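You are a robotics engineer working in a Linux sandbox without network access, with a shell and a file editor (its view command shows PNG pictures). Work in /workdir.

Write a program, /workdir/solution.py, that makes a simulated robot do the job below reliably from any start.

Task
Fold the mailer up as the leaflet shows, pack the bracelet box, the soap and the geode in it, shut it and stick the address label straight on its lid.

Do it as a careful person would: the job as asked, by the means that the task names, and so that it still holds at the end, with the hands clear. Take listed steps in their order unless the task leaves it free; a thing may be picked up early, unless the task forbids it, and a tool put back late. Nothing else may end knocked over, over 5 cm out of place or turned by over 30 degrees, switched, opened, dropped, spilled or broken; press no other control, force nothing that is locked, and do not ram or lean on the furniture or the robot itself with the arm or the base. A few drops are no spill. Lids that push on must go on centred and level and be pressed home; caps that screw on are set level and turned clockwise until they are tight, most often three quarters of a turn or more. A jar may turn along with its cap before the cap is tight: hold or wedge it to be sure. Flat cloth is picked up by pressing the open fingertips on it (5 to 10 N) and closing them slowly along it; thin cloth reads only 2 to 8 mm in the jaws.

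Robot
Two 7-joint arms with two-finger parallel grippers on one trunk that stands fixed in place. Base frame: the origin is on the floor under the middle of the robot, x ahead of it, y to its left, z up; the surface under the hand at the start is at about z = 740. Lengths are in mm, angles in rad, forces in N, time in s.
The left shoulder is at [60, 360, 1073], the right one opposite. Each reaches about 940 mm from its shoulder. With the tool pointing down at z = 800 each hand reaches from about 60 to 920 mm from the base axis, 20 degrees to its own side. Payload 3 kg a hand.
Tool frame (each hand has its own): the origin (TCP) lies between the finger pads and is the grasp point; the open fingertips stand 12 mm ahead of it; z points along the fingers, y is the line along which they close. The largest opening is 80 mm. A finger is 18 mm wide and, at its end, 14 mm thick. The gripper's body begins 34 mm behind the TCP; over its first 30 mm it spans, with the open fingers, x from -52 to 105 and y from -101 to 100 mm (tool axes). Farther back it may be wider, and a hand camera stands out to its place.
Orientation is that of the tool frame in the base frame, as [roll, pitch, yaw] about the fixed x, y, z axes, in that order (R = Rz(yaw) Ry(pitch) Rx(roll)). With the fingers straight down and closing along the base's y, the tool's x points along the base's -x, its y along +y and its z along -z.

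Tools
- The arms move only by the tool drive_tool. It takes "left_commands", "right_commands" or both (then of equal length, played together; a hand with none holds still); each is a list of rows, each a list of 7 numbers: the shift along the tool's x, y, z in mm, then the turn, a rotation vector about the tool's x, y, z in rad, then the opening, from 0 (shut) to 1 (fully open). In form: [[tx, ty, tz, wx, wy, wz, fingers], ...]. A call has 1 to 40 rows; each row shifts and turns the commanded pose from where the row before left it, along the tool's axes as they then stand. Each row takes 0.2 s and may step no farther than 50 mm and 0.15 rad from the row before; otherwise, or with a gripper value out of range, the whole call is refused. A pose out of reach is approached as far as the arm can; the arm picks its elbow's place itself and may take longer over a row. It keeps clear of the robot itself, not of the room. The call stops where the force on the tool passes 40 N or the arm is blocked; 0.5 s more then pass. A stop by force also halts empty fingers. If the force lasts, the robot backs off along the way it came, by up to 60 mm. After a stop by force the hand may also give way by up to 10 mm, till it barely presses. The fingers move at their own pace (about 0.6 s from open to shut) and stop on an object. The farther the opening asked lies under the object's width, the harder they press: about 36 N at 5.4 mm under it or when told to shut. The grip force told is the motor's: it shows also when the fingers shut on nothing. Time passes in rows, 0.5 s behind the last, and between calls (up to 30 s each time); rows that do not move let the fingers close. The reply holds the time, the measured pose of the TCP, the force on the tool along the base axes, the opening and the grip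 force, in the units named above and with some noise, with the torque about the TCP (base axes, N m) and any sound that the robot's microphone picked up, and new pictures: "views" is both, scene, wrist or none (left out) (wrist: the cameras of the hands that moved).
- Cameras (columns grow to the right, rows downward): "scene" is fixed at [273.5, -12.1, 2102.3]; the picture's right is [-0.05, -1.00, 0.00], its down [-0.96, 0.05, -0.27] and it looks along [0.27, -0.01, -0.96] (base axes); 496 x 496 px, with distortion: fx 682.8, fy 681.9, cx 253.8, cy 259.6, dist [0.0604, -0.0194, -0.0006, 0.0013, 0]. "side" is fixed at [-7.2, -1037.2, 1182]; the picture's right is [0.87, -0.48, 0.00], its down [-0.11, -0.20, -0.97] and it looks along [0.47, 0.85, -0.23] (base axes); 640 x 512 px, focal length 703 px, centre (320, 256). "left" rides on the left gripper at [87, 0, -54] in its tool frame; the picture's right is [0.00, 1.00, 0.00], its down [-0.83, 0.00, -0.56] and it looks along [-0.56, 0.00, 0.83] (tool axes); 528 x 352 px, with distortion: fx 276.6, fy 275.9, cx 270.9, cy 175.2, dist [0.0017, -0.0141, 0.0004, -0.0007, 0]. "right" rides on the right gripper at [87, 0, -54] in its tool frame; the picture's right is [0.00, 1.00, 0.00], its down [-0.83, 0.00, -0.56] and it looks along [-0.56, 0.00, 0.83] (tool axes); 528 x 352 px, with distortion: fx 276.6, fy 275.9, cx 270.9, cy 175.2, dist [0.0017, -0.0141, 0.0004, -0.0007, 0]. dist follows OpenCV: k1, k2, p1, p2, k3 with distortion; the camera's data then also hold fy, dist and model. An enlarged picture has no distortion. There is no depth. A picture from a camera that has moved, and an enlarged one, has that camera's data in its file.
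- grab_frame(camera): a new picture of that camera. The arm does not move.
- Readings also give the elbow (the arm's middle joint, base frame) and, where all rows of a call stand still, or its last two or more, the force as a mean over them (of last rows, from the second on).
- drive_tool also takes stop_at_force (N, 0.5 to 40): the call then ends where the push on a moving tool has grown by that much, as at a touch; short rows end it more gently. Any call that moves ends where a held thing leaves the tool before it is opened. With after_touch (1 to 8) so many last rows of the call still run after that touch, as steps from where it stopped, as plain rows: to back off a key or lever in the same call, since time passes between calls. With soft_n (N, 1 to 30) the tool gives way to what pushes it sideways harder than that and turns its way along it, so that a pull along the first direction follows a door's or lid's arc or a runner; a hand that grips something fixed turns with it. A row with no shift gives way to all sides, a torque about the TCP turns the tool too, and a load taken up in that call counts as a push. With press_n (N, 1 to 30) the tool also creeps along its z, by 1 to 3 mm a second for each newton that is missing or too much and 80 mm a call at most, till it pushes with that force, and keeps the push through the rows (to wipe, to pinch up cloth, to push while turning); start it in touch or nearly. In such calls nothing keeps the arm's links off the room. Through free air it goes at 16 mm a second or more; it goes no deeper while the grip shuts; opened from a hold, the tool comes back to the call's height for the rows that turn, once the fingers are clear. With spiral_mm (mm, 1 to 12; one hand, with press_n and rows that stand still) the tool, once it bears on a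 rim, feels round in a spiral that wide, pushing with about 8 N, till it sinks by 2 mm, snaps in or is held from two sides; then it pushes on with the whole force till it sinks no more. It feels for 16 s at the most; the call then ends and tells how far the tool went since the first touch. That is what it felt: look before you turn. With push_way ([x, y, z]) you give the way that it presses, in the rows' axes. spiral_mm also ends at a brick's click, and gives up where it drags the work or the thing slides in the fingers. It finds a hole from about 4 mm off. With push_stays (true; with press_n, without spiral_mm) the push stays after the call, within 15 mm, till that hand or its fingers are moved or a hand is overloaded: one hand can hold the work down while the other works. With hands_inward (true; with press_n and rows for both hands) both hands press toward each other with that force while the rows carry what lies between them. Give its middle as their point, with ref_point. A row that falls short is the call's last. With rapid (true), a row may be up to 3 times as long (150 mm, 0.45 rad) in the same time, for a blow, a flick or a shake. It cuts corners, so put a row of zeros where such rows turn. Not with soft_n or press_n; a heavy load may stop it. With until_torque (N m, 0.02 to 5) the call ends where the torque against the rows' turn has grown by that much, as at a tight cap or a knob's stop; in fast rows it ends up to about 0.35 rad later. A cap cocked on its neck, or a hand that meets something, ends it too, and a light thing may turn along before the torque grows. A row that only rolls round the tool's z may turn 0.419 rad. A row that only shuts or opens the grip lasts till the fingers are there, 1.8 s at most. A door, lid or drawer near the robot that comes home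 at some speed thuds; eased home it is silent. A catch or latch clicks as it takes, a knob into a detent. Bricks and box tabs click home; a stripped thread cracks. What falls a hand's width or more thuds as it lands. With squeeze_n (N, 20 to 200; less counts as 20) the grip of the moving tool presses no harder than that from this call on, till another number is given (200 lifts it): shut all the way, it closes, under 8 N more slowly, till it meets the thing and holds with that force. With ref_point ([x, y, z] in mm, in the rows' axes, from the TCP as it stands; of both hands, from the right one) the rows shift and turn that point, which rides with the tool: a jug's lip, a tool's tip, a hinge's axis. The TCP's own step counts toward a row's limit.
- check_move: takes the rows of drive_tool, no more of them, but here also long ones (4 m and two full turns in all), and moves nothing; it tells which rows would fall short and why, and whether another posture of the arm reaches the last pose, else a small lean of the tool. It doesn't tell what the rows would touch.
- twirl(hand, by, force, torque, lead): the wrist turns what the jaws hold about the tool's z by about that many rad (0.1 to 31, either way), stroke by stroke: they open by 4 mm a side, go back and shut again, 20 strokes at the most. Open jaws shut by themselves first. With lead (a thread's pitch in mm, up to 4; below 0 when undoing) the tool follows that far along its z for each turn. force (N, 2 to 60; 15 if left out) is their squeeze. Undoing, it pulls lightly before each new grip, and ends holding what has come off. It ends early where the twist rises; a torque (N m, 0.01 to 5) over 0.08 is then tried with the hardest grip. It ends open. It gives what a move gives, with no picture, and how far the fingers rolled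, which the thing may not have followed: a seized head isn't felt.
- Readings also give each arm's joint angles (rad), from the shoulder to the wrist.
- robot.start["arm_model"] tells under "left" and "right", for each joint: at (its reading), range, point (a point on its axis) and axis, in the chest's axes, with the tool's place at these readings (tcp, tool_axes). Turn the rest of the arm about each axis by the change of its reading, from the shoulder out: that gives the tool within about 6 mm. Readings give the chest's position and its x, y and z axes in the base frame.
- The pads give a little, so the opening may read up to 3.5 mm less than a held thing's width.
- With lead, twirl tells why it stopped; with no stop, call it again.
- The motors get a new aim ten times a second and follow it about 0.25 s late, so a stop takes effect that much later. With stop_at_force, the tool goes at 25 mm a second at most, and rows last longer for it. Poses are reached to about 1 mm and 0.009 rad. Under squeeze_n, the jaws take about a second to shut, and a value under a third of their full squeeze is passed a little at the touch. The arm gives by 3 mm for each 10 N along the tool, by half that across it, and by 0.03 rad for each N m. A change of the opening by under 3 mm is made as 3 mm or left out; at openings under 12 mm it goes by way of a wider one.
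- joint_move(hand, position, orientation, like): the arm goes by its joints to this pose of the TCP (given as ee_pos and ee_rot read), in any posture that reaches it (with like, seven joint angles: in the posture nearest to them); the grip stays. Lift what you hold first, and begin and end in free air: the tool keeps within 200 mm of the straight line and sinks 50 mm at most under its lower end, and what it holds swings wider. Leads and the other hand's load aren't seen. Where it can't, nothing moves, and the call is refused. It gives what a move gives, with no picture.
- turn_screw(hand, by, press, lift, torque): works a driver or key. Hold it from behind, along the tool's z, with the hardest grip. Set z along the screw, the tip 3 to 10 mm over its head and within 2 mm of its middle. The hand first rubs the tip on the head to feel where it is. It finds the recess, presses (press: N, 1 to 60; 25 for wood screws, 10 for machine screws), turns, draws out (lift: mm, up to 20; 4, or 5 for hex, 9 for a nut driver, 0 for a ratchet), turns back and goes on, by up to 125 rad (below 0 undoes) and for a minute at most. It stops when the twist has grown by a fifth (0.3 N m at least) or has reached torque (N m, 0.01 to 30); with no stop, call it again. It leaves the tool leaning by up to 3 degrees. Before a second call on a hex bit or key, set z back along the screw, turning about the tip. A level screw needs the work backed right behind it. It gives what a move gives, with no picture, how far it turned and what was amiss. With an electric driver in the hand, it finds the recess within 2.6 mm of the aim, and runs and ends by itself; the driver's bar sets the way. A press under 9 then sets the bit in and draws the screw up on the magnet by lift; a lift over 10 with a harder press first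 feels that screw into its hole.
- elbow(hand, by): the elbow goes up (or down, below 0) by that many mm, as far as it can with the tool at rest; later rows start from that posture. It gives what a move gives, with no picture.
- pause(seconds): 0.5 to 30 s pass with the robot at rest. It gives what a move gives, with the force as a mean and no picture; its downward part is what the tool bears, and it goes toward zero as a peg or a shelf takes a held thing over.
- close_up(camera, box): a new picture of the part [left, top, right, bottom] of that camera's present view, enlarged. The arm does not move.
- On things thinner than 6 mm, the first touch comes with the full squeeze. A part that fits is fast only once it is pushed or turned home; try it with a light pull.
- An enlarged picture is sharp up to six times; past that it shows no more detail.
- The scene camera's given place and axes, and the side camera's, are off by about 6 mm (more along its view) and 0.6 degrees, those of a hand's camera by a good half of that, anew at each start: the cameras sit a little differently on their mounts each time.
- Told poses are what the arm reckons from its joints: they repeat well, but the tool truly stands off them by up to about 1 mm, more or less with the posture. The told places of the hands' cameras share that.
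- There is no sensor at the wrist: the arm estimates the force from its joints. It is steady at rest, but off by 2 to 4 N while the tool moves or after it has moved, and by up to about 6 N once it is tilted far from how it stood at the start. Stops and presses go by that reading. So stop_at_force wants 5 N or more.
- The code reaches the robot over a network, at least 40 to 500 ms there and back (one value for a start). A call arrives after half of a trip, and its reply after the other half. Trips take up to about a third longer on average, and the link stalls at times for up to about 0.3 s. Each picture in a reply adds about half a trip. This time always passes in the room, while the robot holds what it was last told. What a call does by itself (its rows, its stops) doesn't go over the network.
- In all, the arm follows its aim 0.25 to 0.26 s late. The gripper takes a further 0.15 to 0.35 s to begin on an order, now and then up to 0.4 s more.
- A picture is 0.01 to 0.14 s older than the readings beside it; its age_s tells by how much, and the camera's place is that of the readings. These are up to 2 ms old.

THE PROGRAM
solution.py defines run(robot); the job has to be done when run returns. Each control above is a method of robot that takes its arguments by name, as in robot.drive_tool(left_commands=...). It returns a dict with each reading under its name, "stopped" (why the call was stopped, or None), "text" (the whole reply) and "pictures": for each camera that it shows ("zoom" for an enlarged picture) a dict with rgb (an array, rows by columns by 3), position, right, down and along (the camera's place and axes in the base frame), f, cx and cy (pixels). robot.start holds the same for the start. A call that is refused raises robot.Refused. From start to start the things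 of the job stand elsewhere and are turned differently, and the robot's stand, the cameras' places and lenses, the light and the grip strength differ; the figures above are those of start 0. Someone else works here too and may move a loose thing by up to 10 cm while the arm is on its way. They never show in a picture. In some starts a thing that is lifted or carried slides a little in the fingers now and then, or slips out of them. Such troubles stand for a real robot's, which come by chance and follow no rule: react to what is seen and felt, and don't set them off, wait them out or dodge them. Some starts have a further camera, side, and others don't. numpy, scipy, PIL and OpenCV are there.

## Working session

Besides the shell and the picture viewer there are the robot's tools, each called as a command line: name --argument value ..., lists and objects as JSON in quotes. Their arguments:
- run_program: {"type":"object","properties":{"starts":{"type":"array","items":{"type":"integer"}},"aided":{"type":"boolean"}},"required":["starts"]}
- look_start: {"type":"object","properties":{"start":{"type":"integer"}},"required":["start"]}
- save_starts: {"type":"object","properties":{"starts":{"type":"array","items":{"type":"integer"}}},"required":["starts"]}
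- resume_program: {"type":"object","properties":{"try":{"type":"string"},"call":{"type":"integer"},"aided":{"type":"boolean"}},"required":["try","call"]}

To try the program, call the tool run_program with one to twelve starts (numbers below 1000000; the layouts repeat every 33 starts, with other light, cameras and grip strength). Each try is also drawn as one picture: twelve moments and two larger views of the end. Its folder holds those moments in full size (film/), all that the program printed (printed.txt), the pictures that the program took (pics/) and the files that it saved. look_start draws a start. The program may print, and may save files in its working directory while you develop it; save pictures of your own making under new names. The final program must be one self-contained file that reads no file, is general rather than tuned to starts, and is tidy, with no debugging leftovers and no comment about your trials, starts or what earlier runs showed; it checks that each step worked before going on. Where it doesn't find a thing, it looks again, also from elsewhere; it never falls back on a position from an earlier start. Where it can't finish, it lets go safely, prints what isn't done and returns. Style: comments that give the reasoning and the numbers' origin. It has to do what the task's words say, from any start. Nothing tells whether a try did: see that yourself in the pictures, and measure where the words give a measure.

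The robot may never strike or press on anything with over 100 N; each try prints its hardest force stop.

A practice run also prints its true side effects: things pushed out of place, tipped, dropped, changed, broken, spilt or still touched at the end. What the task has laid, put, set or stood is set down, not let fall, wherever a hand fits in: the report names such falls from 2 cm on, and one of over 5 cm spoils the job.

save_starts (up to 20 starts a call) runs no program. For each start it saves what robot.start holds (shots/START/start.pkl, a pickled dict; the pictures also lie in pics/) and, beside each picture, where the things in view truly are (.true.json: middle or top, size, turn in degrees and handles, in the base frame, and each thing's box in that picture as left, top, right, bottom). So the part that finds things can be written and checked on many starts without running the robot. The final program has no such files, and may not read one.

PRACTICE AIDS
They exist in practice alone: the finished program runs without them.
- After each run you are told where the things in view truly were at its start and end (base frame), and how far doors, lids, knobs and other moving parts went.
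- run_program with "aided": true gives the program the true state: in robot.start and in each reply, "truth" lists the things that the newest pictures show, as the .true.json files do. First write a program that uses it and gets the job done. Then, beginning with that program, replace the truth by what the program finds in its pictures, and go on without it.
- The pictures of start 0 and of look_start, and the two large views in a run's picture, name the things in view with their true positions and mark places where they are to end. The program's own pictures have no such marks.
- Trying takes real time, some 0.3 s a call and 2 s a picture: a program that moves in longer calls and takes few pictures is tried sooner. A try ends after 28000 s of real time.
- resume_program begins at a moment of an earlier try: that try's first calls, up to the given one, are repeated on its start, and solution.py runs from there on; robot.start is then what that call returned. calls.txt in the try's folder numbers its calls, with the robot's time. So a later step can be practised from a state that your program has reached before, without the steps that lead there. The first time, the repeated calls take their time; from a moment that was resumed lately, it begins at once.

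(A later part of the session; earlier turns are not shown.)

```bash
cd /workdir && cat src/c_*.py
```

```text
# ---------------------------------------------------------------- the room

class Room:
    """What is known to stand on the table, and how far a hand is from it."""
    CELL = 5.
    GRID = plane((650, 0), 760, CELL, TABLE)
    CLUTTER_HEIGHT = 250.               # taken for whatever hides the table and is not part of the job
    FREE_DEPTH = 530.                   # the back of the bench holds brown cartons, which can't be told from it

    def __init__(self):
        self.mailer = None
        self.label = None
        self.goods = {}
        self.edge = None
        self.clutter = None

    def chart(self, views):
        """Finds the table's front edge and how far each place is from the things that are not part of the job.

        A large thing stands where no view shows bare table. Seen from aside a slim one hides the table only at its
        very foot, so beyond the goods it is enough that most views don't show it."""
        x, y = self.GRID[..., 0], self.GRID[..., 1]
        seen, wood, teal = np.zeros((3, *x.shape))
        for view in views:
            wooden = (view.red > .05) & (view.red < .25) & (view.blue > -.5) & (view.light > .25) & (view.light < 1.2)
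            wooden &= view.red + view.blue < -.05       # the floor is redder than the table
            on_hand = view.camera.name in HANDS         # the arms hide much from the scene camera
            for count, mask in ((seen, view.clear & on_hand), (wood, wooden & view.clear), (teal, view.teal)):
                count += view.sample(mask, self.GRID) > .5
        bare = (wood > 0) | largest_patch(ndimage.binary_opening(teal > 0, iterations=4))
        share = ndimage.minimum_filter1d(bare[:, (y[0] > -200) & (y[0] < 450)].mean(1), 13, origin=-6)
        self.edge = float(x[np.argmax(share > .6), 0])
        known = (x < self.edge + 25) | (y < self.label[1, 3]) & (x < self.label[0, 3] + 120)
        for centre, radius in [(good[:2, 3], 60) for good in self.goods.values()] + [(self.feeder()[0][:2, 3], 135)]:
            known |= np.hypot(x - centre[0], y - centre[1]) < radius
        large = ndimage.binary_opening(~ndimage.binary_opening(bare | known, iterations=2), iterations=2)
        slim = ndimage.binary_opening((wood < .55 * seen) & ~known & (y > max(good[1, 3] for good in self.goods.values()) + 60) & (y > 480))
        self.clutter = ndimage.distance_transform_edt(~(large | slim | (x > self.edge + self.FREE_DEPTH))) * self.CELL

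    def feeder(self):
        """The feeder's box, lengthened by the label that stands out of it."""
        overhang = LABEL[1] / 2
        return (self.label @ pose([(FEEDER[0] - overhang) / 2, 0, -FEEDER[2] / 2]),
                np.array([FEEDER[0] + overhang, FEEDER[1], FEEDER[2]]) / 2)

    def fixed_gaps(self, points):
        """Distances from the things that must stay where they are."""
        gaps = np.full(points.shape[:-1], 1e3)
        if self.label is not None:
            gaps = box_distance(*self.feeder(), points)
        if self.clutter is not None:
            cells = np.clip(np.rint((points[..., :2] - self.GRID[0, 0, :2]) / self.CELL).astype(int), 0, len(self.GRID) - 1)
            over = np.maximum(points[..., 2] - TABLE - self.CLUTTER_HEIGHT, 0)
            gaps = np.minimum(gaps, np.hypot(self.clutter[cells[..., 0], cells[..., 1]], over))
        return gaps

    def goods_gaps(self, points, but=None):
        gaps = np.full(points.shape[:-1], 1e3)
        for name, frame in self.goods.items():
            if name != but:
                half = np.array(GOODS[name]) / 2
                gaps = np.minimum(gaps, box_distance(raised(frame, half[2]), half, points))
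        return gaps

    def gaps(self, balls):
        """The least distance from anything, for each set of balls."""
        points = balls[..., :3]
        gaps = np.minimum.reduce([self.fixed_gaps(points), self.goods_gaps(points), points[..., 2] - TABLE])
        for frame, half in panel_boxes(self.mailer) if self.mailer else ():
            gaps = np.minimum(gaps, box_distance(frame, half, points))
        return (gaps - balls[..., 3]).min(-1)


def balls_at(P, opening, load=None):
    balls = hand_balls(opening) if load is None else np.vstack([hand_balls(opening), load])
    return np.c_[apply(P, balls[:, :3]), balls[:, 3]]


def gaps_between(a, b):
    apart = np.linalg.norm(a[..., :, None, :3] - b[..., None, :, :3], axis=-1)
    return (apart - a[..., :, None, 3] - b[..., None, :, 3]).min((-1, -2))


# ---------------------------------------------------------------- the arms

def turn_between(A, B):
    return Rotation.from_matrix(A[:3, :3].T @ B[:3, :3]).as_rotvec()


def blend(hand, A, B):
    """Poses from A to B, 12 mm and 2.5 degrees apart at most, rolling the way that the wrist can."""
    def parts(P):
        top = -P[:3, 2]
        lean = np.degrees(np.arccos(np.clip(top[2], -1, 1))) * np.r_[unit(bearing(top) + 90), 0]
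        camera = bearing(rotation(-lean) @ P[:3, 0])
        return np.r_[P[:3, 3], lean, wrap(camera, -40 if hand == 'left' else 40)]     # the last joint's range
    a, b = parts(A), parts(B)
    count = max(np.linalg.norm(b[:3] - a[:3]) / 12, (np.linalg.norm(b[3:6] - a[3:6]) + abs(b[6] - a[6])) / 2.5, 1)
    return [pose(p[:3], rotation(p[3:6]) @ down(p[6])) for p in np.linspace(a, b, int(np.ceil(count)) + 1)[1:]]


class Arms:
    """Drives the hands: along given paths for the work, round obstacles in between."""

    def __init__(self, robot, room):
        self.robot, self.room = robot, room
        self.readings = dict(robot.start)
        self.jaws = {hand: min(80., self.opening(hand)) for hand in HANDS}
        self.aim = {hand: self.pose(hand) for hand in HANDS}
        self.load = dict.fromkeys(HANDS)            # balls round what a hand carries
        self.elbows_out = False                     # wanted where both hands work upright, side by side
        self.wary = False                           # the last way through free air was not free

    def pose(self, hand):
        return pose(self.readings[hand + '_ee_pos'], Rotation.from_euler('xyz', self.readings[hand + '_ee_rot']).as_matrix())

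    def opening(self, hand):
        return float(self.readings[hand + '_opening'])

    def give(self, hand):
        """How far the hand is held off its aim: the arm yields by about 0.4 mm for each newton."""
        return self.pose(hand)[:3, 3] - self.aim[hand][:3, 3]

    def balls(self, hand, loaded=True):
        return balls_at(self.pose(hand), self.opening(hand), self.load[hand] if loaded else None)

    def joints(self, hand, angles):
        """A point on each joint's axis, and the axes, at these joint angles."""
        model = self.robot.start['arm_model'][hand]
        M, points, axes = pose(self.readings['chest position'], np.transpose(self.readings['chest axes'])), [], []
        for point, axis, at, angle in zip(model['point'], model['axis'], model['at'], angles):
            points.append(apply(M, point))
            axes.append(M[:3, :3] @ axis)
            R = rotation(np.degrees(angle - at) * np.array(axis))
            M = M @ pose(point - R @ point, R)
        return np.array(points), np.array(axes)

    def forearm(self, hand):
        """Balls along the forearm, from the wrist's middle (fifth joint) to the elbow (fourth), with the room that the robot keeps."""
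        points = self.joints(hand, self.readings[hand + '_joint angles'])[0]
        return np.c_[np.linspace(points[4], points[3], 6), np.full(6, 80.)]

    def spread_elbow(self, hand):
        """Swings an elbow outward, the tool at rest, if it has crept inward.

        Each forearm bulges by 130 mm on its inner side. With the elbows out the bulges face the chest and not each other."""
        outward = unit(bearing(self.pose(hand)[:2, 3] - SHOULDER[hand]) + 90 * OUTWARD[hand])
        low, high = np.transpose(self.robot.start['arm_model'][hand]['range'])
        at = {'position': self.readings[hand + '_ee_pos'], 'orientation': self.readings[hand + '_ee_rot']}

        def out(angles):
            return (self.joints(hand, angles)[0][3, :2] - SHOULDER[hand]) @ outward
        postures = [np.array(self.readings[hand + '_joint angles'])]
        if out(postures[0]) > 50:
            return
        while out(postures[-1]) < 100 and len(postures) < 60:
            points, axes = self.joints(hand, postures[-1])
            idle = .05 * np.linalg.svd(np.c_[axes, np.cross(points, axes) / 500].T)[2][-1]        # leaves the tool in place
            angles = max(postures[-1] + idle, postures[-1] - idle, key=out)
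            if out(angles) <= out(postures[-1]) or min((angles - low).min(), (high - angles).min()) < .1:
                break
            postures.append(angles)
        for angles in postures[:0:-10][::-1]:       # in short moves, so that the tool strays by a few mm only
            try:
                self.note(self.robot.joint_move(hand=hand, like=angles.tolist(), **at))
            except self.robot.Refused:
                break

    def note(self, reply):
        self.readings.update(reply)
        return reply

    def pause(self, seconds):
        self.note(self.robot.pause(seconds=seconds))

    def rows(self, tracks, indices):
        """The robot's commands that lead from the present aim through these entries (pose, opening) of the tracks."""
        commands = {}
        for hand, track in tracks.items():
            A, commands[hand + '_commands'] = self.aim[hand], []
            for P, opening in (track[min(index, len(track) - 1)] for index in indices):
                row = *A[:3, :3].T @ (P[:3, 3] - A[:3, 3]), *turn_between(A, P), opening / 80
                commands[hand + '_commands'].append([float(c) for c in row])
                A = P
        return commands

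    def play(self, tracks, **options):
        """Drives along the tracks, one entry a row. Returns whether a held thing left the fingers."""
        length = max(map(len, tracks.values()))
        for first in range(0, length, 40):
            indices = range(first, min(first + 40, length))
            reply = self.note(self.robot.drive_tool(**self.rows(tracks, indices), **options))
            for hand, track in tracks.items():
                self.aim[hand], self.jaws[hand] = track[min(indices[-1], len(track) - 1)]
            short = 'out of reach' in reply['text'] and max(np.linalg.norm(self.give(hand)) for hand in tracks) > 12
            if reply['stopped'] or short:
                if 'held thing' in (reply['stopped'] or ''):
                    self.aim.update({hand: self.pose(hand) for hand in tracks})
                    return True
                self.aim = {hand: self.pose(hand) for hand in HANDS}        # a stop slackens both arms
                raise Knock(reply['stopped']) if reply['stopped'] else Trouble('a hand did not reach its place')
        return False

    def can_play(self, tracks):
        length = max(map(len, tracks.values()))
        indices = np.linspace(length - 1, 0, min(length, 12), endpoint=False).astype(int)[::-1]
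        return 'fall short' not in self.robot.check_move(**self.rows(tracks, indices))['text']

    def move(self, paths, step=10., jaws=None, **options):
        """Straight through the given poses, `step` mm a row, the hands keeping pace with each other."""
        paths = {hand: path if isinstance(path, list) else [path] for hand, path in paths.items()}
        jaws = {**self.jaws, **(jaws or {})}
        tracks = {hand: [] for hand in paths}
        at = dict(self.aim)
        for index in range(max(map(len, paths.values()))):
            to = {hand: path[min(index, len(path) - 1)] for hand, path in paths.items()}
            count = int(np.ceil(max(max(np.linalg.norm(to[hand][:3, 3] - at[hand][:3, 3]) / step,
                                        np.linalg.norm(turn_between(at[hand], to[hand])) / .1, 1) for hand in paths)))
            for hand in paths:
                A, shift, turn = at[hand], to[hand][:3, 3] - at[hand][:3, 3], np.degrees(turn_between(at[hand], to[hand]))
                tracks[hand] += [(pose(A[:3, 3] + t * shift, A[:3, :3] @ rotation(t * turn)), jaws[hand])
                                 for t in np.arange(1, count + 1) / count]
            at = to
        if self.play(tracks, **options):
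            # Card that slides out from between the fingers ends a call as a dropped thing does.
            if any(self.load[hand] is not None for hand in paths):
                raise Trouble('the thing slipped out of the fingers')
            self.move(at, step, jaws, **options)

    def grip(self, hand, opening, **options):
        self.move({hand: self.aim[hand]}, jaws={hand: opening}, **options)

    def land(self, places, depth):
        """Comes down on the places, slowly at the end since the arm stops late, and aims `depth` below them.

        An arm that aims straight down also pushes away from its shoulder, with a third of the force. That is all
        the friction there is between card and table, so the aim is drawn toward the shoulder to cancel it."""
        self.move({hand: raised(P, 4.5) for hand, P in places.items()}, 8)
        aims = {**self.aim, **{hand: moved(P, depth * np.r_[.3 * unit(bearing(SHOULDER[hand] - P[:2, 3])), -1])
                               for hand, P in places.items()}}
        try:
            self.move({hand: aims[hand] for hand in places}, 1.2 if depth < 3 else 1.5)
        except Knock:       # the table is so hard that even this touch can trip the force stop
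            self.move(aims, 1.2)

    def feel(self, places):
        """Touches down on the places and returns by how much each lies higher than thought."""
        self.land(places, 2.5)
        for _ in range(2):
            short = {hand: raised(self.aim[hand], -1.5) for hand in places if self.give(hand)[2] < 1.2}
            if short:
                self.move(short, 1.5)
        return {hand: self.pose(hand)[2, 3] - P[2, 3] for hand, P in places.items()}

    def routes(self, hand, goal, opening, other=None):
        """Tracks to the goal that keep clear of the room and of the balls `other`: the roomy ones first, shortest first."""
        start, before = self.aim[hand], self.jaws[hand]

        def gaps(track):
            balls = np.array([balls_at(P, jaws, self.load[hand]) for P, jaws in track])
            return np.minimum(self.room.gaps(balls), 1e3 if other is None else gaps_between(balls, other))

        def leg(A, B, jaws):
            track = [(P, jaws) for P in blend(hand, A, B)] if A is not B else []
            return track, gaps(track) if track else []

        def doors(P):
            """Ways out of a tight place: none, back along the fingers, up, and out to the hand's own side."""
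            shifts = [-70 * P[:3, 2]] + [[0, OUTWARD[hand] * y, z] for y, z in ((0, 40), (0, 100), (0, 180), (0, 270), (120, 20), (140, 140))]
            return [P] + [moved(P, shift) for shift in shifts if P[2, 3] + shift[2] < TABLE + 400]

        balls = balls_at(goal, opening)
        if (balls[:, 2] - balls[:, 3]).min() < TABLE or other is not None and gaps_between(balls, other) < 2:
            return
        ends = gaps([(start, before), (goal, opening)])
        ways = [(A, B, out, into) for ins in [[(B, leg(B, goal, opening)) for B in doors(goal)]]
                for A, out in ((A, leg(start, A, before)) for A in doors(start)) for B, into in ins]
        tight = []
        for A, B, out, into in sorted(ways, key=lambda way: 12 * len(way[2][0] + way[3][0]) + np.linalg.norm((way[0] - way[1])[:3, 3])):
            legs = out, leg(A, B, opening), into
            track, found = [row for part in legs for row in part[0]], np.concatenate([part[1] for part in legs])
            # 25 mm are kept where possible; near its ends the way may be as tight as they are.
            need = np.repeat([min(25, ends[0] - 3), 25, min(25, ends[1] - 3)], [len(part[0]) for part in legs])
            index = np.arange(len(track))
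            slack = (found - np.minimum.reduce([need, ends[0] - 3 + 3 * index, ends[1] - 3 + 3 * index[::-1]])).min()
            # A stop takes 0.25 s to act: 12 mm a row keeps a blow small; three times that only far from everything.
            near = ndimage.minimum_filter1d(found, 5) < 55
            track = [row for k, row in enumerate(track) if near[k] or k % 3 == 2 or k >= len(track) - 2]
            if slack >= 0:
                yield track
            elif found.min() >= min(2, ends.min() - 3):
                tight.append((slack, track))
        yield from (track for _, track in sorted(tight, key=lambda way: -way[0]))

    def travel(self, goals, jaws=None):
        """Takes the hands through free air to their goals, together if they can, else one after the other."""
        jaws = {**self.jaws, **(jaws or {})}
        if len(goals) == 2:
            tracks = {hand: next(self.routes(hand, goals[hand], jaws[hand]), None) for hand in HANDS}
            if all(tracks.values()):
                length = max(map(len, tracks.values()))
                apart = gaps_between(*(np.array([balls_at(*tracks[hand][min(index, len(tracks[hand]) - 1)], self.load[hand])
                                                 for index in range(length)]) for hand in HANDS))
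                if apart[-1] > 2 and apart.min() > min(45, apart[0] - 3, apart[-1] - 3) and self.can_play(tracks):
                    return self.arrive(tracks)

        def other(hand):
            return np.vstack([self.balls(opposite(hand)), self.forearm(opposite(hand))])
        for hand in sorted(goals, key=lambda hand: -gaps_between(balls_at(goals[hand], jaws[hand]), other(hand))):
            routes = islice(self.routes(hand, goals[hand], jaws[hand], other(hand)), 10)
            track = next((track for track in routes if self.can_play({hand: track})), None)
            if track is None:
                raise Trouble(f'no clear way for the {hand} hand')
            self.arrive({hand: track})

    def arrive(self, tracks):
        """Plays the tracks, then counts on from where the hands truly are, so that the arm's standing error drops out."""
        try:
            slipped = self.play(tracks, **({'stop_at_force': 15} if self.wary else {}))
        except Knock:
            self.wary = True
            raise
        self.wary = False
        if slipped:
            raise Trouble('the thing slipped out of the fingers')
        for hand in tracks if self.elbows_out else ():
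            self.spread_elbow(hand)
        for attempt in range(3):
            self.aim.update({hand: self.pose(hand) for hand in tracks})
            off = {hand: max(np.linalg.norm(self.aim[hand][:3, 3] - track[-1][0][:3, 3]),
                             200 * np.linalg.norm(turn_between(self.aim[hand], track[-1][0]))) for hand, track in tracks.items()}
            if max(off.values()) < 5:
                return
            if max(off.values()) > 60 or attempt == 2:
                raise Trouble(f'the {max(off, key=off.get)} hand did not reach its place')
            self.move({hand: track[-1][0] for hand, track in tracks.items()}, 8)

    def withdraw(self):
        """Lets go of any card, draws the hands back along their fingers and swings the elbows out of each other's way."""
        self.pause(.5)
        self.aim = {hand: self.pose(hand) for hand in HANDS}
        for hand in sorted(HANDS, key=lambda hand: -self.room.gaps(self.balls(hand))):
            if self.room.gaps(self.balls(hand)) < 30:
                if self.load[hand] is None and 1 < self.opening(hand) < 40:
                    self.grip(hand, self.opening(hand) + 40)
                self.move({hand: raised(self.aim[hand] @ pose([0, 0, -45]), 10)}, 5)
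            self.spread_elbow(hand)
            self.aim[hand] = self.pose(hand)


def opposite(hand):
    return HANDS[hand == 'left']


def reach_left(hand, P):
    """How much farther the arm could stretch at this pose.

    Its wrist gets 720 mm from the shoulder and lies 207 mm behind the tool's origin, 88 mm off the tool's axis."""
    arm = P[:3, 3] - 207 * P[:3, 2] - [*SHOULDER[hand], 1073]
    return 720 - np.hypot(arm @ P[:3, 2], np.linalg.norm(np.cross(arm, P[:3, 2])) - 88)


def camera_pose(hand, target, side, elevation, distance):
    """The tool pose whose camera looks at the target from the bearing `side`, or as nearly so as the arm allows."""
    eye = np.asarray(target) + distance * np.r_[cos(elevation) * unit(side), sin(elevation)]
    eye[0] = max(eye[0], 300)                       # in front of the chest
    arm = eye[:2] - SHOULDER[hand]
    eye[:2] -= arm * max(0, 1 - 650 / np.linalg.norm(arm))
    side, elevation = bearing(eye - target), bearing([np.linalg.norm((eye - target)[:2]), eye[2] - target[2]])
    R = down(side, side, 56 - elevation)            # the camera looks 34 degrees off the fingers' line
    return pose(eye - R @ [87, 0, -54], R)
```

```bash
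cd /workdir && sed -n 1,430p src/e_*.py
```

```text
# ---------------------------------------------------------------- the job

# Where each good is set down (u, v), how high the fingertips then are, and whether it is held across its length.
# The knuckles must stay 3 mm off the side walls, the hand's body over them, and the fingers over the bracelet box.
PACKING = {'bracelet box': (-24., 3., 20.5, False), 'soap': (22., 28., 25., True), 'geode': (25., -18., 25., True)}
PACKING_LEAN = 12.                      # toward the robot, so that the hand stays off the open lid
SIDE_VIEW = (105, 46, 420)
LOW_VIEW = (90, 32, 330)                # shows a lid that stands ajar
TOUCH = 8.                              # N, twice the error of the force reading in motion
GOODS_GRIP = 20.                        # N, the least there is: the bracelet box is a light carton


class Job:
    """The steps of the leaflet.

    A crease springs back to about 0.6 of the angle it was held at for five seconds, so whatever is to stand
    square is folded to 140 degrees or more. The box weighs little and follows any finger that slides on it,
    so one hand holds it while the other folds, or the two push against each other."""

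    def __init__(self, robot):
        self.robot = robot
        self.room = Room()
        self.arms = Arms(robot, self.room)
        self.cameras = {name: Camera(name) for name in ('scene', *HANDS)}
        self.overview = self.places = self.in_use = self.skew = None
        self.others = []                # what the mailer's state would be if the last moves have failed
        self.carried = None             # the good in the left hand, its pose in the tool frame and where its mark was seen there
        self.loose = set()              # the creases whose angles are followed in the pictures
        self.creased = set()            # the ears that have been overfolded for the full time

    # ------------------------------------------------------------ looking

    def frame(self):
        return frame_of(self.room.mailer)

    def angle(self, name):
        return self.room.mailer.get(name, 0.)

    def is_at(self, place, distance, turn):
        x, y, yaw = (self.room.mailer[key] - value for key, value in self.places[place].items())
        return np.hypot(x, y) < distance and abs(wrap(yaw)) < turn

    def expect(self, changes):
        """Notes what a move should have done. The next look weighs that against the state before it."""
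        self.others = self.others or [self.room.mailer]
        self.room.mailer = {**self.room.mailer, **changes}
        self.loose |= set(changes) & set(PANELS)

    def view(self, camera, around=None):
        """A new picture; for the scene camera, of the 700 mm around a place if one is given."""
        if around is None:
            picture = self.robot.grab_frame(camera=camera)['pictures'][camera]
        else:
            pixel, depth = self.overview.project(around)
            size = np.array(self.overview.shape[::-1]) - 1
            half = min(350 * self.overview.focal[0] / depth, size.min() / 2)
            pixel = np.clip(pixel, half, size - half)
            picture = self.robot.close_up(camera=camera, box=[int(c) for c in (*pixel - half, *pixel + half)])['pictures']['zoom']
        return View(picture, self.cameras[camera], np.vstack([self.arms.balls(hand, False) for hand in HANDS]))

    def stand_by(self, **places):
        """Takes hands to where their cameras see the mailer: bearing on the hand's own side, elevation, distance."""
        target = middle_of(self.room.mailer) * [1, 1, 0] + [0, 0, TABLE + 45]
        self.arms.travel({hand: camera_pose(hand, target, OUTWARD[hand] * turn, *rest) for hand, (turn, *rest) in places.items()},
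                         {hand: 80. for hand in places if self.arms.load[hand] is None})

    def look(self, hands=HANDS, held=False, also=None):
        """Measures the mailer anew. Where the other hand holds it, only its folds can have changed."""
        spread = {name: 3. if name.endswith('top') else 12. for name in sorted(self.loose)}     # a wall's top is too narrow to see
        spread.update({} if held else {'x': 12., 'y': 12., 'yaw': 5.})
        more = []
        if also:
            self.stand_by(**dict.fromkeys(hands, also))
            more = [self.view(hand) for hand in hands]
        for place in (SIDE_VIEW, (125, 52, 420), (85, 56, 420)):
            self.stand_by(**dict.fromkeys(hands, place))
            views = [self.view('scene', middle_of(self.room.mailer))] + [self.view(hand) for hand in hands] + more
            guesses = [self.room.mailer] + self.others
            if not self.loose:
                guesses += filter(None, [find_blank(views)])
            state = follow(views, guesses, spread)
            if state:
                self.room.mailer, self.others = state, []
                return views
        raise Trouble('the mailer is not seen as it should be')

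    def scan(self):
        """Pictures of the whole table, each set from elsewhere than the last."""
        for x, y, turn in ((430, 330, 180), (420, 180, 200), (520, 470, 150), (600, 260, 180)):
            self.arms.travel({hand: tip([x, OUTWARD[hand] * y, TABLE + 320], down(OUTWARD[hand] * turn)) for hand in HANDS},
                             dict.fromkeys(HANDS, 80.))
            yield [self.view(camera) for camera in self.cameras]

    def note_good(self, name, views):
        place = spot_good(views, name)
        if place is not None:
            seen = [frame for frame in (measure_good(view, name, place) for view in views[::-1]) if frame is not None]
            self.room.goods[name] = seen[0] if seen else flat(*place, 0)
        return place is not None

    def survey(self, attempt):
        """Finds everything, and corrects the cameras' places on the flat blank, seen from several sides."""
        room, cameras = self.room, list(self.cameras.values())
        spread = {'x': 20., 'y': 20., 'yaw': 5.}
        for views in self.scan():
            self.overview = views[0]
            blank = find_blank(views)
            if blank:
                break
        else:
            raise Trouble('the mailer is not found')
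        room.mailer = fit_edges(views, blank, spread, cameras)[0]
        far, aside, near, behind = (90, 38, 470), (70, 45, 430), (140, 58, 230), (180, 66, 420)
        for left, right in ((behind, far), (near, aside), (far, behind), (aside, near), (SIDE_VIEW, SIDE_VIEW)):
            self.stand_by(left=left, right=right)
            views += [self.view(hand) for hand in HANDS]
        views.append(self.view('scene'))
        room.mailer = fit_edges(views, room.mailer, spread, cameras)[0]
        if min(agreement([view], room.mailer) for view in views[3:]) < .85:
            raise Trouble('the mailer moved while it was being measured')
        scans = self.scan()
        while True:
            labels = [label for label in map(find_label, views) if label is not None]
            if all([self.note_good(name, views) for name in GOODS]) and labels:
                break
            more = next(scans, None)
            if more is None:
                raise Trouble('not all of the goods and the label are found')
            views += more
        room.label = max(labels, key=lambda a: sum(np.linalg.norm((a - b)[:2, 3]) < 25 for b in labels))      # most views agree on it
        room.chart(views)
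        self.places = work_places(room)
        return True

    # ------------------------------------------------------------ the goods

    def grasp_of(self, name, good, packing):
        """The pose and opening with the most room around the fingers."""
        lengthwise = packing and PACKING[name][3]
        arm = good[:2, 3] - SHOULDER['left']
        lean = ramp(np.linalg.norm(arm), 770, 0, 815, 8, 900, 28)       # leaning back gains reach
        options = []
        for camera in bearing(good[:, int(lengthwise)]) + np.array([90, 270]):
            R = down(camera, camera, PACKING_LEAN) if packing and not self.in_box(good) else down(camera, bearing(-arm), lean)
            P = tip([*good[:2, 3], TABLE + (17.5 if self.in_box(good) else 9)], R)
            for spare in (22, 12):
                opening = min(80., GOODS[name][lengthwise] + spare)
                balls = balls_at(P, opening)
                gap = (np.minimum(self.room.goods_gaps(balls[:, :3], name), self.room.fixed_gaps(balls[:, :3])) - balls[:, 3]).min()
                options.append((min(gap, 6) + spare / 10 - max(abs(wrap(camera - 170)) - 80, 0), P, opening))
        return max(options, key=lambda option: option[0])[1:]

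    def in_box(self, good):
        u, v = (np.linalg.inv(self.frame()) @ good)[:2, 3]
        return self.angle('front') > 45 and abs(u) < 85 and abs(v) < 53

    def seek_good(self, name):
        for views in self.scan():
            if self.note_good(name, views):
                return
        raise Trouble(f'the {name} is not found')

    def take(self, name, packing):
        """Picks a good up with the left hand, looking at it again from just above, as it may have been moved."""
        room, arms = self.room, self.arms
        if name not in room.goods:
            self.seek_good(name)
        for height in (120, 120, 150, 100, 170):
            thought = room.goods[name]
            grasp, opening = self.grasp_of(name, thought, packing)
            arms.travel({'left': raised(grasp, height + 60 * self.in_box(thought))}, {'left': 80.})
            good = measure_good(self.view('left'), name, thought[:2, 3])
            if good is None:
                self.seek_good(name)
                continue
            room.goods[name] = good
            if np.linalg.norm(good[:2, 3] - thought[:2, 3]) < 15 and abs(wrap(bearing(good[:, 0]) - bearing(thought[:, 0]), -90, 180)) < 35:
                break
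        else:
            raise Trouble(f'the {name} is not seen well enough to be taken')
        grasp, opening = self.grasp_of(name, good, packing)
        del room.goods[name]
        arms.travel({'left': raised(grasp, 70 if self.in_box(good) else 35)}, {'left': opening})
        arms.move({'left': grasp}, 5, stop_at_force=TOUCH)
        arms.grip('left', 0., squeeze_n=GOODS_GRIP)
        if not GOODS[name][0] - 8 < arms.opening('left') < GOODS[name][1] + 8:
            arms.grip('left', opening)
            raise Trouble(f'the {name} is not in the jaws')
        held = np.linalg.inv(grasp) @ good
        self.carried = name, held, self.mark_in_hand(name, held)
        arms.load['left'] = np.c_[apply(held, [[0, s * (GOODS[name][1] / 2 - 22), 14] for s in SIDE]), [28, 28]]
        arms.move({'left': raised(grasp, 75 if self.in_box(good) else 50)})

    def mark_in_hand(self, name, held):
        """Where the middle of a held good's coloured mark lies along the tool's x, the only way the jaws leave it free."""
        P, view = self.arms.pose('left'), self.view('left')
        points = apply(P @ held, plane((0, 0), 60, 1., GOODS[name][2]))
        mark = largest_patch(ndimage.binary_closing(view.sample(mark_of(view, name), points) > .5, iterations=3))
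        return (points[mark].mean(0) - P[:3, 3]) @ P[:3, 0] if mark.sum() > 120 else np.nan

    def slid_by(self):
        """How far the carried good has slid in the fingers, as a level shift."""
        name, held, mark = self.carried
        if self.arms.opening('left') < GOODS[name][0] - 8:
            raise Trouble(f'the {name} slipped out of the fingers')
        slid = np.nan_to_num(self.mark_in_hand(name, held) - mark)
        return np.r_[unit(bearing(self.arms.pose('left')[:, 0])), 0] * slid * (abs(slid) > 2.5)     # less may be a change of light

    def put(self, path):
        """Brings the carried good down along the path, or till it touches, and opens the jaws just enough."""
        arms, above = self.arms, self.arms.aim['left'][2, 3]
        try:
            arms.move({'left': path}, 5, stop_at_force=TOUCH)
        except Knock:
            if arms.pose('left')[2, 3] > path[-1][2, 3] + 10:
                raise
        arms.load['left'] = self.carried = None
        arms.grip('left', arms.opening('left') + 8)
        arms.move({'left': raised(arms.aim['left'], above - arms.aim['left'][2, 3])})

    def park(self):
        """Sets the carried good down out of the way, turned so that the hand can take it again with its camera toward the robot."""
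        (name, held, _), arms = self.carried, self.arms
        spot = parking_place(self.room, name, arms.pose('left')[:2, 3], self.in_use)
        yaws = (0, 180) if PACKING[name][3] else (90, -90)
        place = min((flat(*spot, yaw) for yaw in yaws), key=lambda frame: (frame @ np.linalg.inv(held))[:2, 0] @ unit(-45))
        arms.travel({'left': raised(place @ np.linalg.inv(held), 40)})
        self.room.goods[name] = moved(place, self.slid_by())
        self.put([raised(place @ np.linalg.inv(held), 1)])

    def clear_ground(self, attempt):
        """Moves the goods that lie on the blank, in the way of the folding or at the end of the arm's reach."""
        room = self.room
        self.in_use = ground_in_use(room, plan_slides(room, room.mailer, self.places['walls'], False), self.places)
        for name in sorted(GOODS, key=lambda name: -room.goods[name][1, 3] if name in room.goods else -1e4):
            if name not in room.goods:
                self.seek_good(name)
            place = room.goods[name][:2, 3]
            cell = tuple(np.rint((place - room.GRID[0, 0, :2]) / room.CELL).astype(int))
            if self.in_use[cell] < np.hypot(*GOODS[name][:2]) / 2 + 12 or np.linalg.norm(place - SHOULDER['left']) > 765:
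                self.take(name, False)
                self.park()
        self.look()
        return True

    def lies_well(self, name, good):
        """Whether a good is in the box and clear of where the lid's wings and tuck flap come down."""
        short, long, _ = GOODS[name]
        outline = [[short / 2 * cos(a), long / 2 * sin(a), 0] for a in range(0, 360, 15)] if name == 'geode' else [
            [s * short / 2, t * long / 2, 0] for s in SIDE for t in SIDE]
        u, v, _ = apply(np.linalg.inv(self.frame()) @ good, outline).T
        return np.abs(u).max() < 81 and v.min() > -50 and v.max() < 60

    def pack(self, name):
        """The bracelet box goes on the left, the soap behind on the right and the geode in front of it."""
        room, arms = self.room, self.arms
        u, v, z, lengthwise = PACKING[name]
        self.stand_by(right=SIDE_VIEW)
        if name not in room.goods:
            self.seek_good(name)
        if self.lies_well(name, room.goods[name]):
            del room.goods[name]
            return True
        self.take(name, True)
        self.look(['right'])
        M = self.frame()
        # Each comes down 4 mm nearer the front than it is to lie, clear of the wall or good behind it.
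        path = [M @ tip([u, v - back, z], down(-90, -90, PACKING_LEAN)) for back in (4 * lengthwise, 0)]
        arms.travel({'left': raised(path[0], 70)})
        slid = self.slid_by()
        if np.linalg.norm(slid) > 12:
            raise Trouble(f'the {name} has slid too far in the fingers')
        arms.move({'left': raised(moved(path[0], -slid), 70)})
        self.put([moved(P, -slid) for P in path])
        if name == 'bracelet box':
            # With a finger on its left it could not be set near the wall, so it is pushed there.
            beside, there = (M @ tip([middle + GOODS[name][0] / 2 + 14, v, 17.5], down(-90)) for middle in (u + 7, -45))
            arms.travel({'left': raised(beside, 60)}, {'left': 0.})
            arms.move({'left': beside}, 5, stop_at_force=TOUCH)
            arms.move({'left': there}, 4)
            arms.move({'left': [moved(there, 5 * M[:3, 0]), raised(there, 60)]})
        arms.travel({'left': M @ tip([u, v + 25, 200], down(-90))}, {'left': 80.})
        good = measure_good(self.view('left'), name, apply(M, [u, v, 0])[:2], TABLE + CARD)
        if good is None:
            raise Trouble(f'the {name} is not seen in the box')
        if not self.lies_well(name, good):
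            room.goods[name] = good
        return name not in room.goods

    # ------------------------------------------------------------ the flat blank

    def slide_blank(self, attempt):
        """Slides the blank between the two hands until its lid lies to the left.

        Only so can the arms reach under the front wall and the lid, each from its own side."""
        room, arms = self.room, self.arms
        for _ in range(5):
            if self.is_at('walls', 10, 4):
                return True
            pair, stop = plan_slides(room, room.mailer, self.places['walls'])[0]
            M = self.frame()
            apart = {hand: M @ P for hand, P in squeezing(pair, -9).items()}
            arms.travel({hand: raised(P, 28) for hand, P in apart.items()}, SQUEEZE_JAWS)
            higher = arms.feel({hand: apart[hand] for hand, point in zip(apart, pair) if apply(M, [*point, 0])[0] > room.edge + 15})
            if max(higher.values(), default=0) > 2.2:
                raise Trouble('a finger came down on the card')

            def squeeze(frames, push, z=1.1):
                return {hand: [raised(frame @ P, z + higher.get(hand, .5)) for frame in frames]
                        for hand, P in squeezing(pair, push).items()}
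            arms.move(squeeze([M], -9))
            arms.move(squeeze([M], 2.5), 3)                 # about 4 N from each side
            frames = between(room.mailer, stop, int(abs(wrap(stop['yaw'] - room.mailer['yaw'])) / 3) + 2)
            self.expect(stop)
            arms.move(squeeze(frames, 2.5), 12)
            arms.move(squeeze(frames[-1:], -7), 4)
            arms.move(squeeze(frames[-1:], -7, 28))
            self.look()
        return False

    # ------------------------------------------------------------ front and back wall

    def hold(self, hand, place, depth, opening=80., pull=0.):
        """Presses the mailer on the table with about 2.3 N for each mm of depth, and pulls along v with 2 N for each mm.

        The table's friction bears only 9 N, so the pull takes up half of the push that is to come."""
        self.arms.travel({hand: raised(place, 28)}, {hand: opening})
        self.arms.land({hand: place}, depth)
        if pull:
            self.arms.move({hand: moved(self.arms.aim[hand], pull * self.frame()[:3, 1])}, 1.5)

    def ease(self, hand, dz):
        """Aims a hand that presses at where it stands, `dz` higher."""
        self.arms.move({hand: raised(moved(self.arms.aim[hand], self.arms.give(hand)), dz)}, 4)

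    def let_go(self, hand):
        self.ease(hand, 1)
        self.arms.move({hand: raised(self.arms.aim[hand], 26)})

    def lift_edge(self, hand, crease, way, length, attempt):
        """No finger gets under flat card. So one presses on the cut edge and carries it up by friction,
        along the panel's own arc, to 46 degrees. The panel then stays some 20 degrees up."""
        arms, M = self.arms, self.frame()

        def at(angle, push):
            return M @ at_edge(crease, way, length, angle, push)
        arms.travel({hand: raised(at(0, -7), 28)}, {hand: 80.})
        M = raised(M, arms.feel({hand: raised(at(0, -7), -.6)})[hand] - .2)
        arms.move({hand: at(0, -7)})
        outward = way * M[:3, 1]
        for push in (3.5, 5, 6.5):
            arms.move({hand: at(0, push)}, 1.5)
            if arms.give(hand) @ outward > 1.5:
                break
        M = moved(M, outward * (arms.give(hand) @ outward - push))      # the edge is where the finger stopped
        push = min(4.2 + .5 * attempt, 5.2)                            # 9 N or more
        arms.move({hand: [at(angle, push) for angle in (0, 3, 7, 12, 18, 24, 30, 36, 41, 46 + 2 * attempt)]})
        arms.pause(2)
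        arms.move({hand: [at(38, push), at(30, push), at(28, -10), raised(at(28, -14), 20)]})

    def fold_front(self, attempt):
        arms, M = self.arms, self.frame()
        self.hold('left', M @ holding(10, 1, 23), 11, pull=-2)
        if self.angle('front') < 14:
            self.lift_edge('right', -54, -1, WALL_LENGTH, attempt)
            self.expect({'front': 20.})
            self.look(['right'], held=True)
        if self.angle('front') >= 14:
            first = max(16.5, self.angle('front') - 10)
            arms.travel({'right': raised(M @ under_front(first, 26, 8, 74), 15)}, {'right': 80.})
            arms.move({'right': [M @ under_front(first, 26, 8, length) for length in (72, 58.5)]}, 5)
            self.expect({'front': 81.})
            arms.move({'right': [M @ under_front(angle, ramp(angle, 20, 26, 60, 35, 130, 40), ramp(angle, 20, 8, 140, 12))
                                 for angle in np.linspace(first + 6, 140, 17)]})
            arms.pause(5)
            arms.move({'right': [M @ under_front(angle, 35, 10) for angle in (130, 115, 100, 85, 70)] + [M @ under_front(62, 35, 0, 80)]})
        self.let_go('left')
        self.look()
        return self.angle('front') > 72

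    def curl_tuck(self, attempt):
        """Raises the far end of the lid so that fingers get under it on their way to the back wall."""
        self.hold('right', self.frame() @ holding(155, -1, 22), 12, pull=2)
        self.lift_edge('left', 215.5, 1, TUCK_LENGTH, attempt)
        self.expect({'tuck': 23.})
        self.let_go('right')
        self.look()
        return self.angle('tuck') > 16

    def fold_back(self, attempt):
        """Lifts the lid until the back wall's crease has taken a set, then pushes on the back wall itself.

        A finger that slides across a crease catches in it, so it lets go and starts again in between."""
        arms, M = self.arms, self.frame()

        def push(*points):
            arms.move({'left': [M @ under_back(*point) for point in points]}, 12)
        self.hold('right', M @ holding(-28, -1, 18), 12, pull=2)
        if self.angle('back') < 33:
            if self.angle('back') < 12:
                arms.travel({'left': M @ underneath(287, 32, 1, 24)}, {'left': 80.})
                arms.move({'left': [M @ underneath(v, z, 1, 24) for v, z in ((276, 20), (273, 10), (260, 10))]}, 6)
            else:
                arms.travel({'left': M @ under_back(self.angle('back') - 6, 250)}, {'left': 80.})
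            angles = [angle for angle in (5, 8, 12, 18, 24, *range(32, 89, 7)) if angle > self.angle('back') - 8]
            self.expect({'back': 42., 'lid': 0., 'tuck': 22.})
            push(*((angle, ramp(angle, 5, 205, 12, 198, 30, 189, 60, 182)) for angle in angles))
            arms.pause(4)
            push(*((angle, 182) for angle in (78, 66, 54, 42, 32)), (26, 240))
            self.look(['left'], held=True)
        if self.angle('back') >= 33:
            first = min(self.angle('back') - 9, 45)
            arms.travel({'left': M @ under_back(first, 235)}, {'left': 80.})
            self.expect({'back': 74., 'lid': -22., 'tuck': 22.})
            push(*((angle, 125) for angle in np.linspace(first, 82, 8)), (84, 100, 45), (84, 72, 45), (92, 62, 45),
                 (100, 54, 45), (108, 52, 45), (116, 51, 45), (124, 50, 45), (131, 49, 42), (136, 48, 40))
            arms.pause(5)
            push(*((angle, 48, 42) for angle in (128, 115, 100, 85, 70)), (50, 70, 42), (30, 125), (22, 230))
        self.let_go('right')
        self.look()
        return self.angle('back') > 62 and self.angle('front') > 70

    def move_box(self, place):
        """Takes the front wall as a handle and draws the box to a work place, its lid away from the robot."""
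        room, arms = self.room, self.arms
        if self.is_at(place, 25, 8):
            return True
        handle = tip([25, -54, 36], down(180))
        arms.spread_elbow('left')
        arms.travel({'right': raised(self.frame() @ handle, 50)}, {'right': 60.})
```

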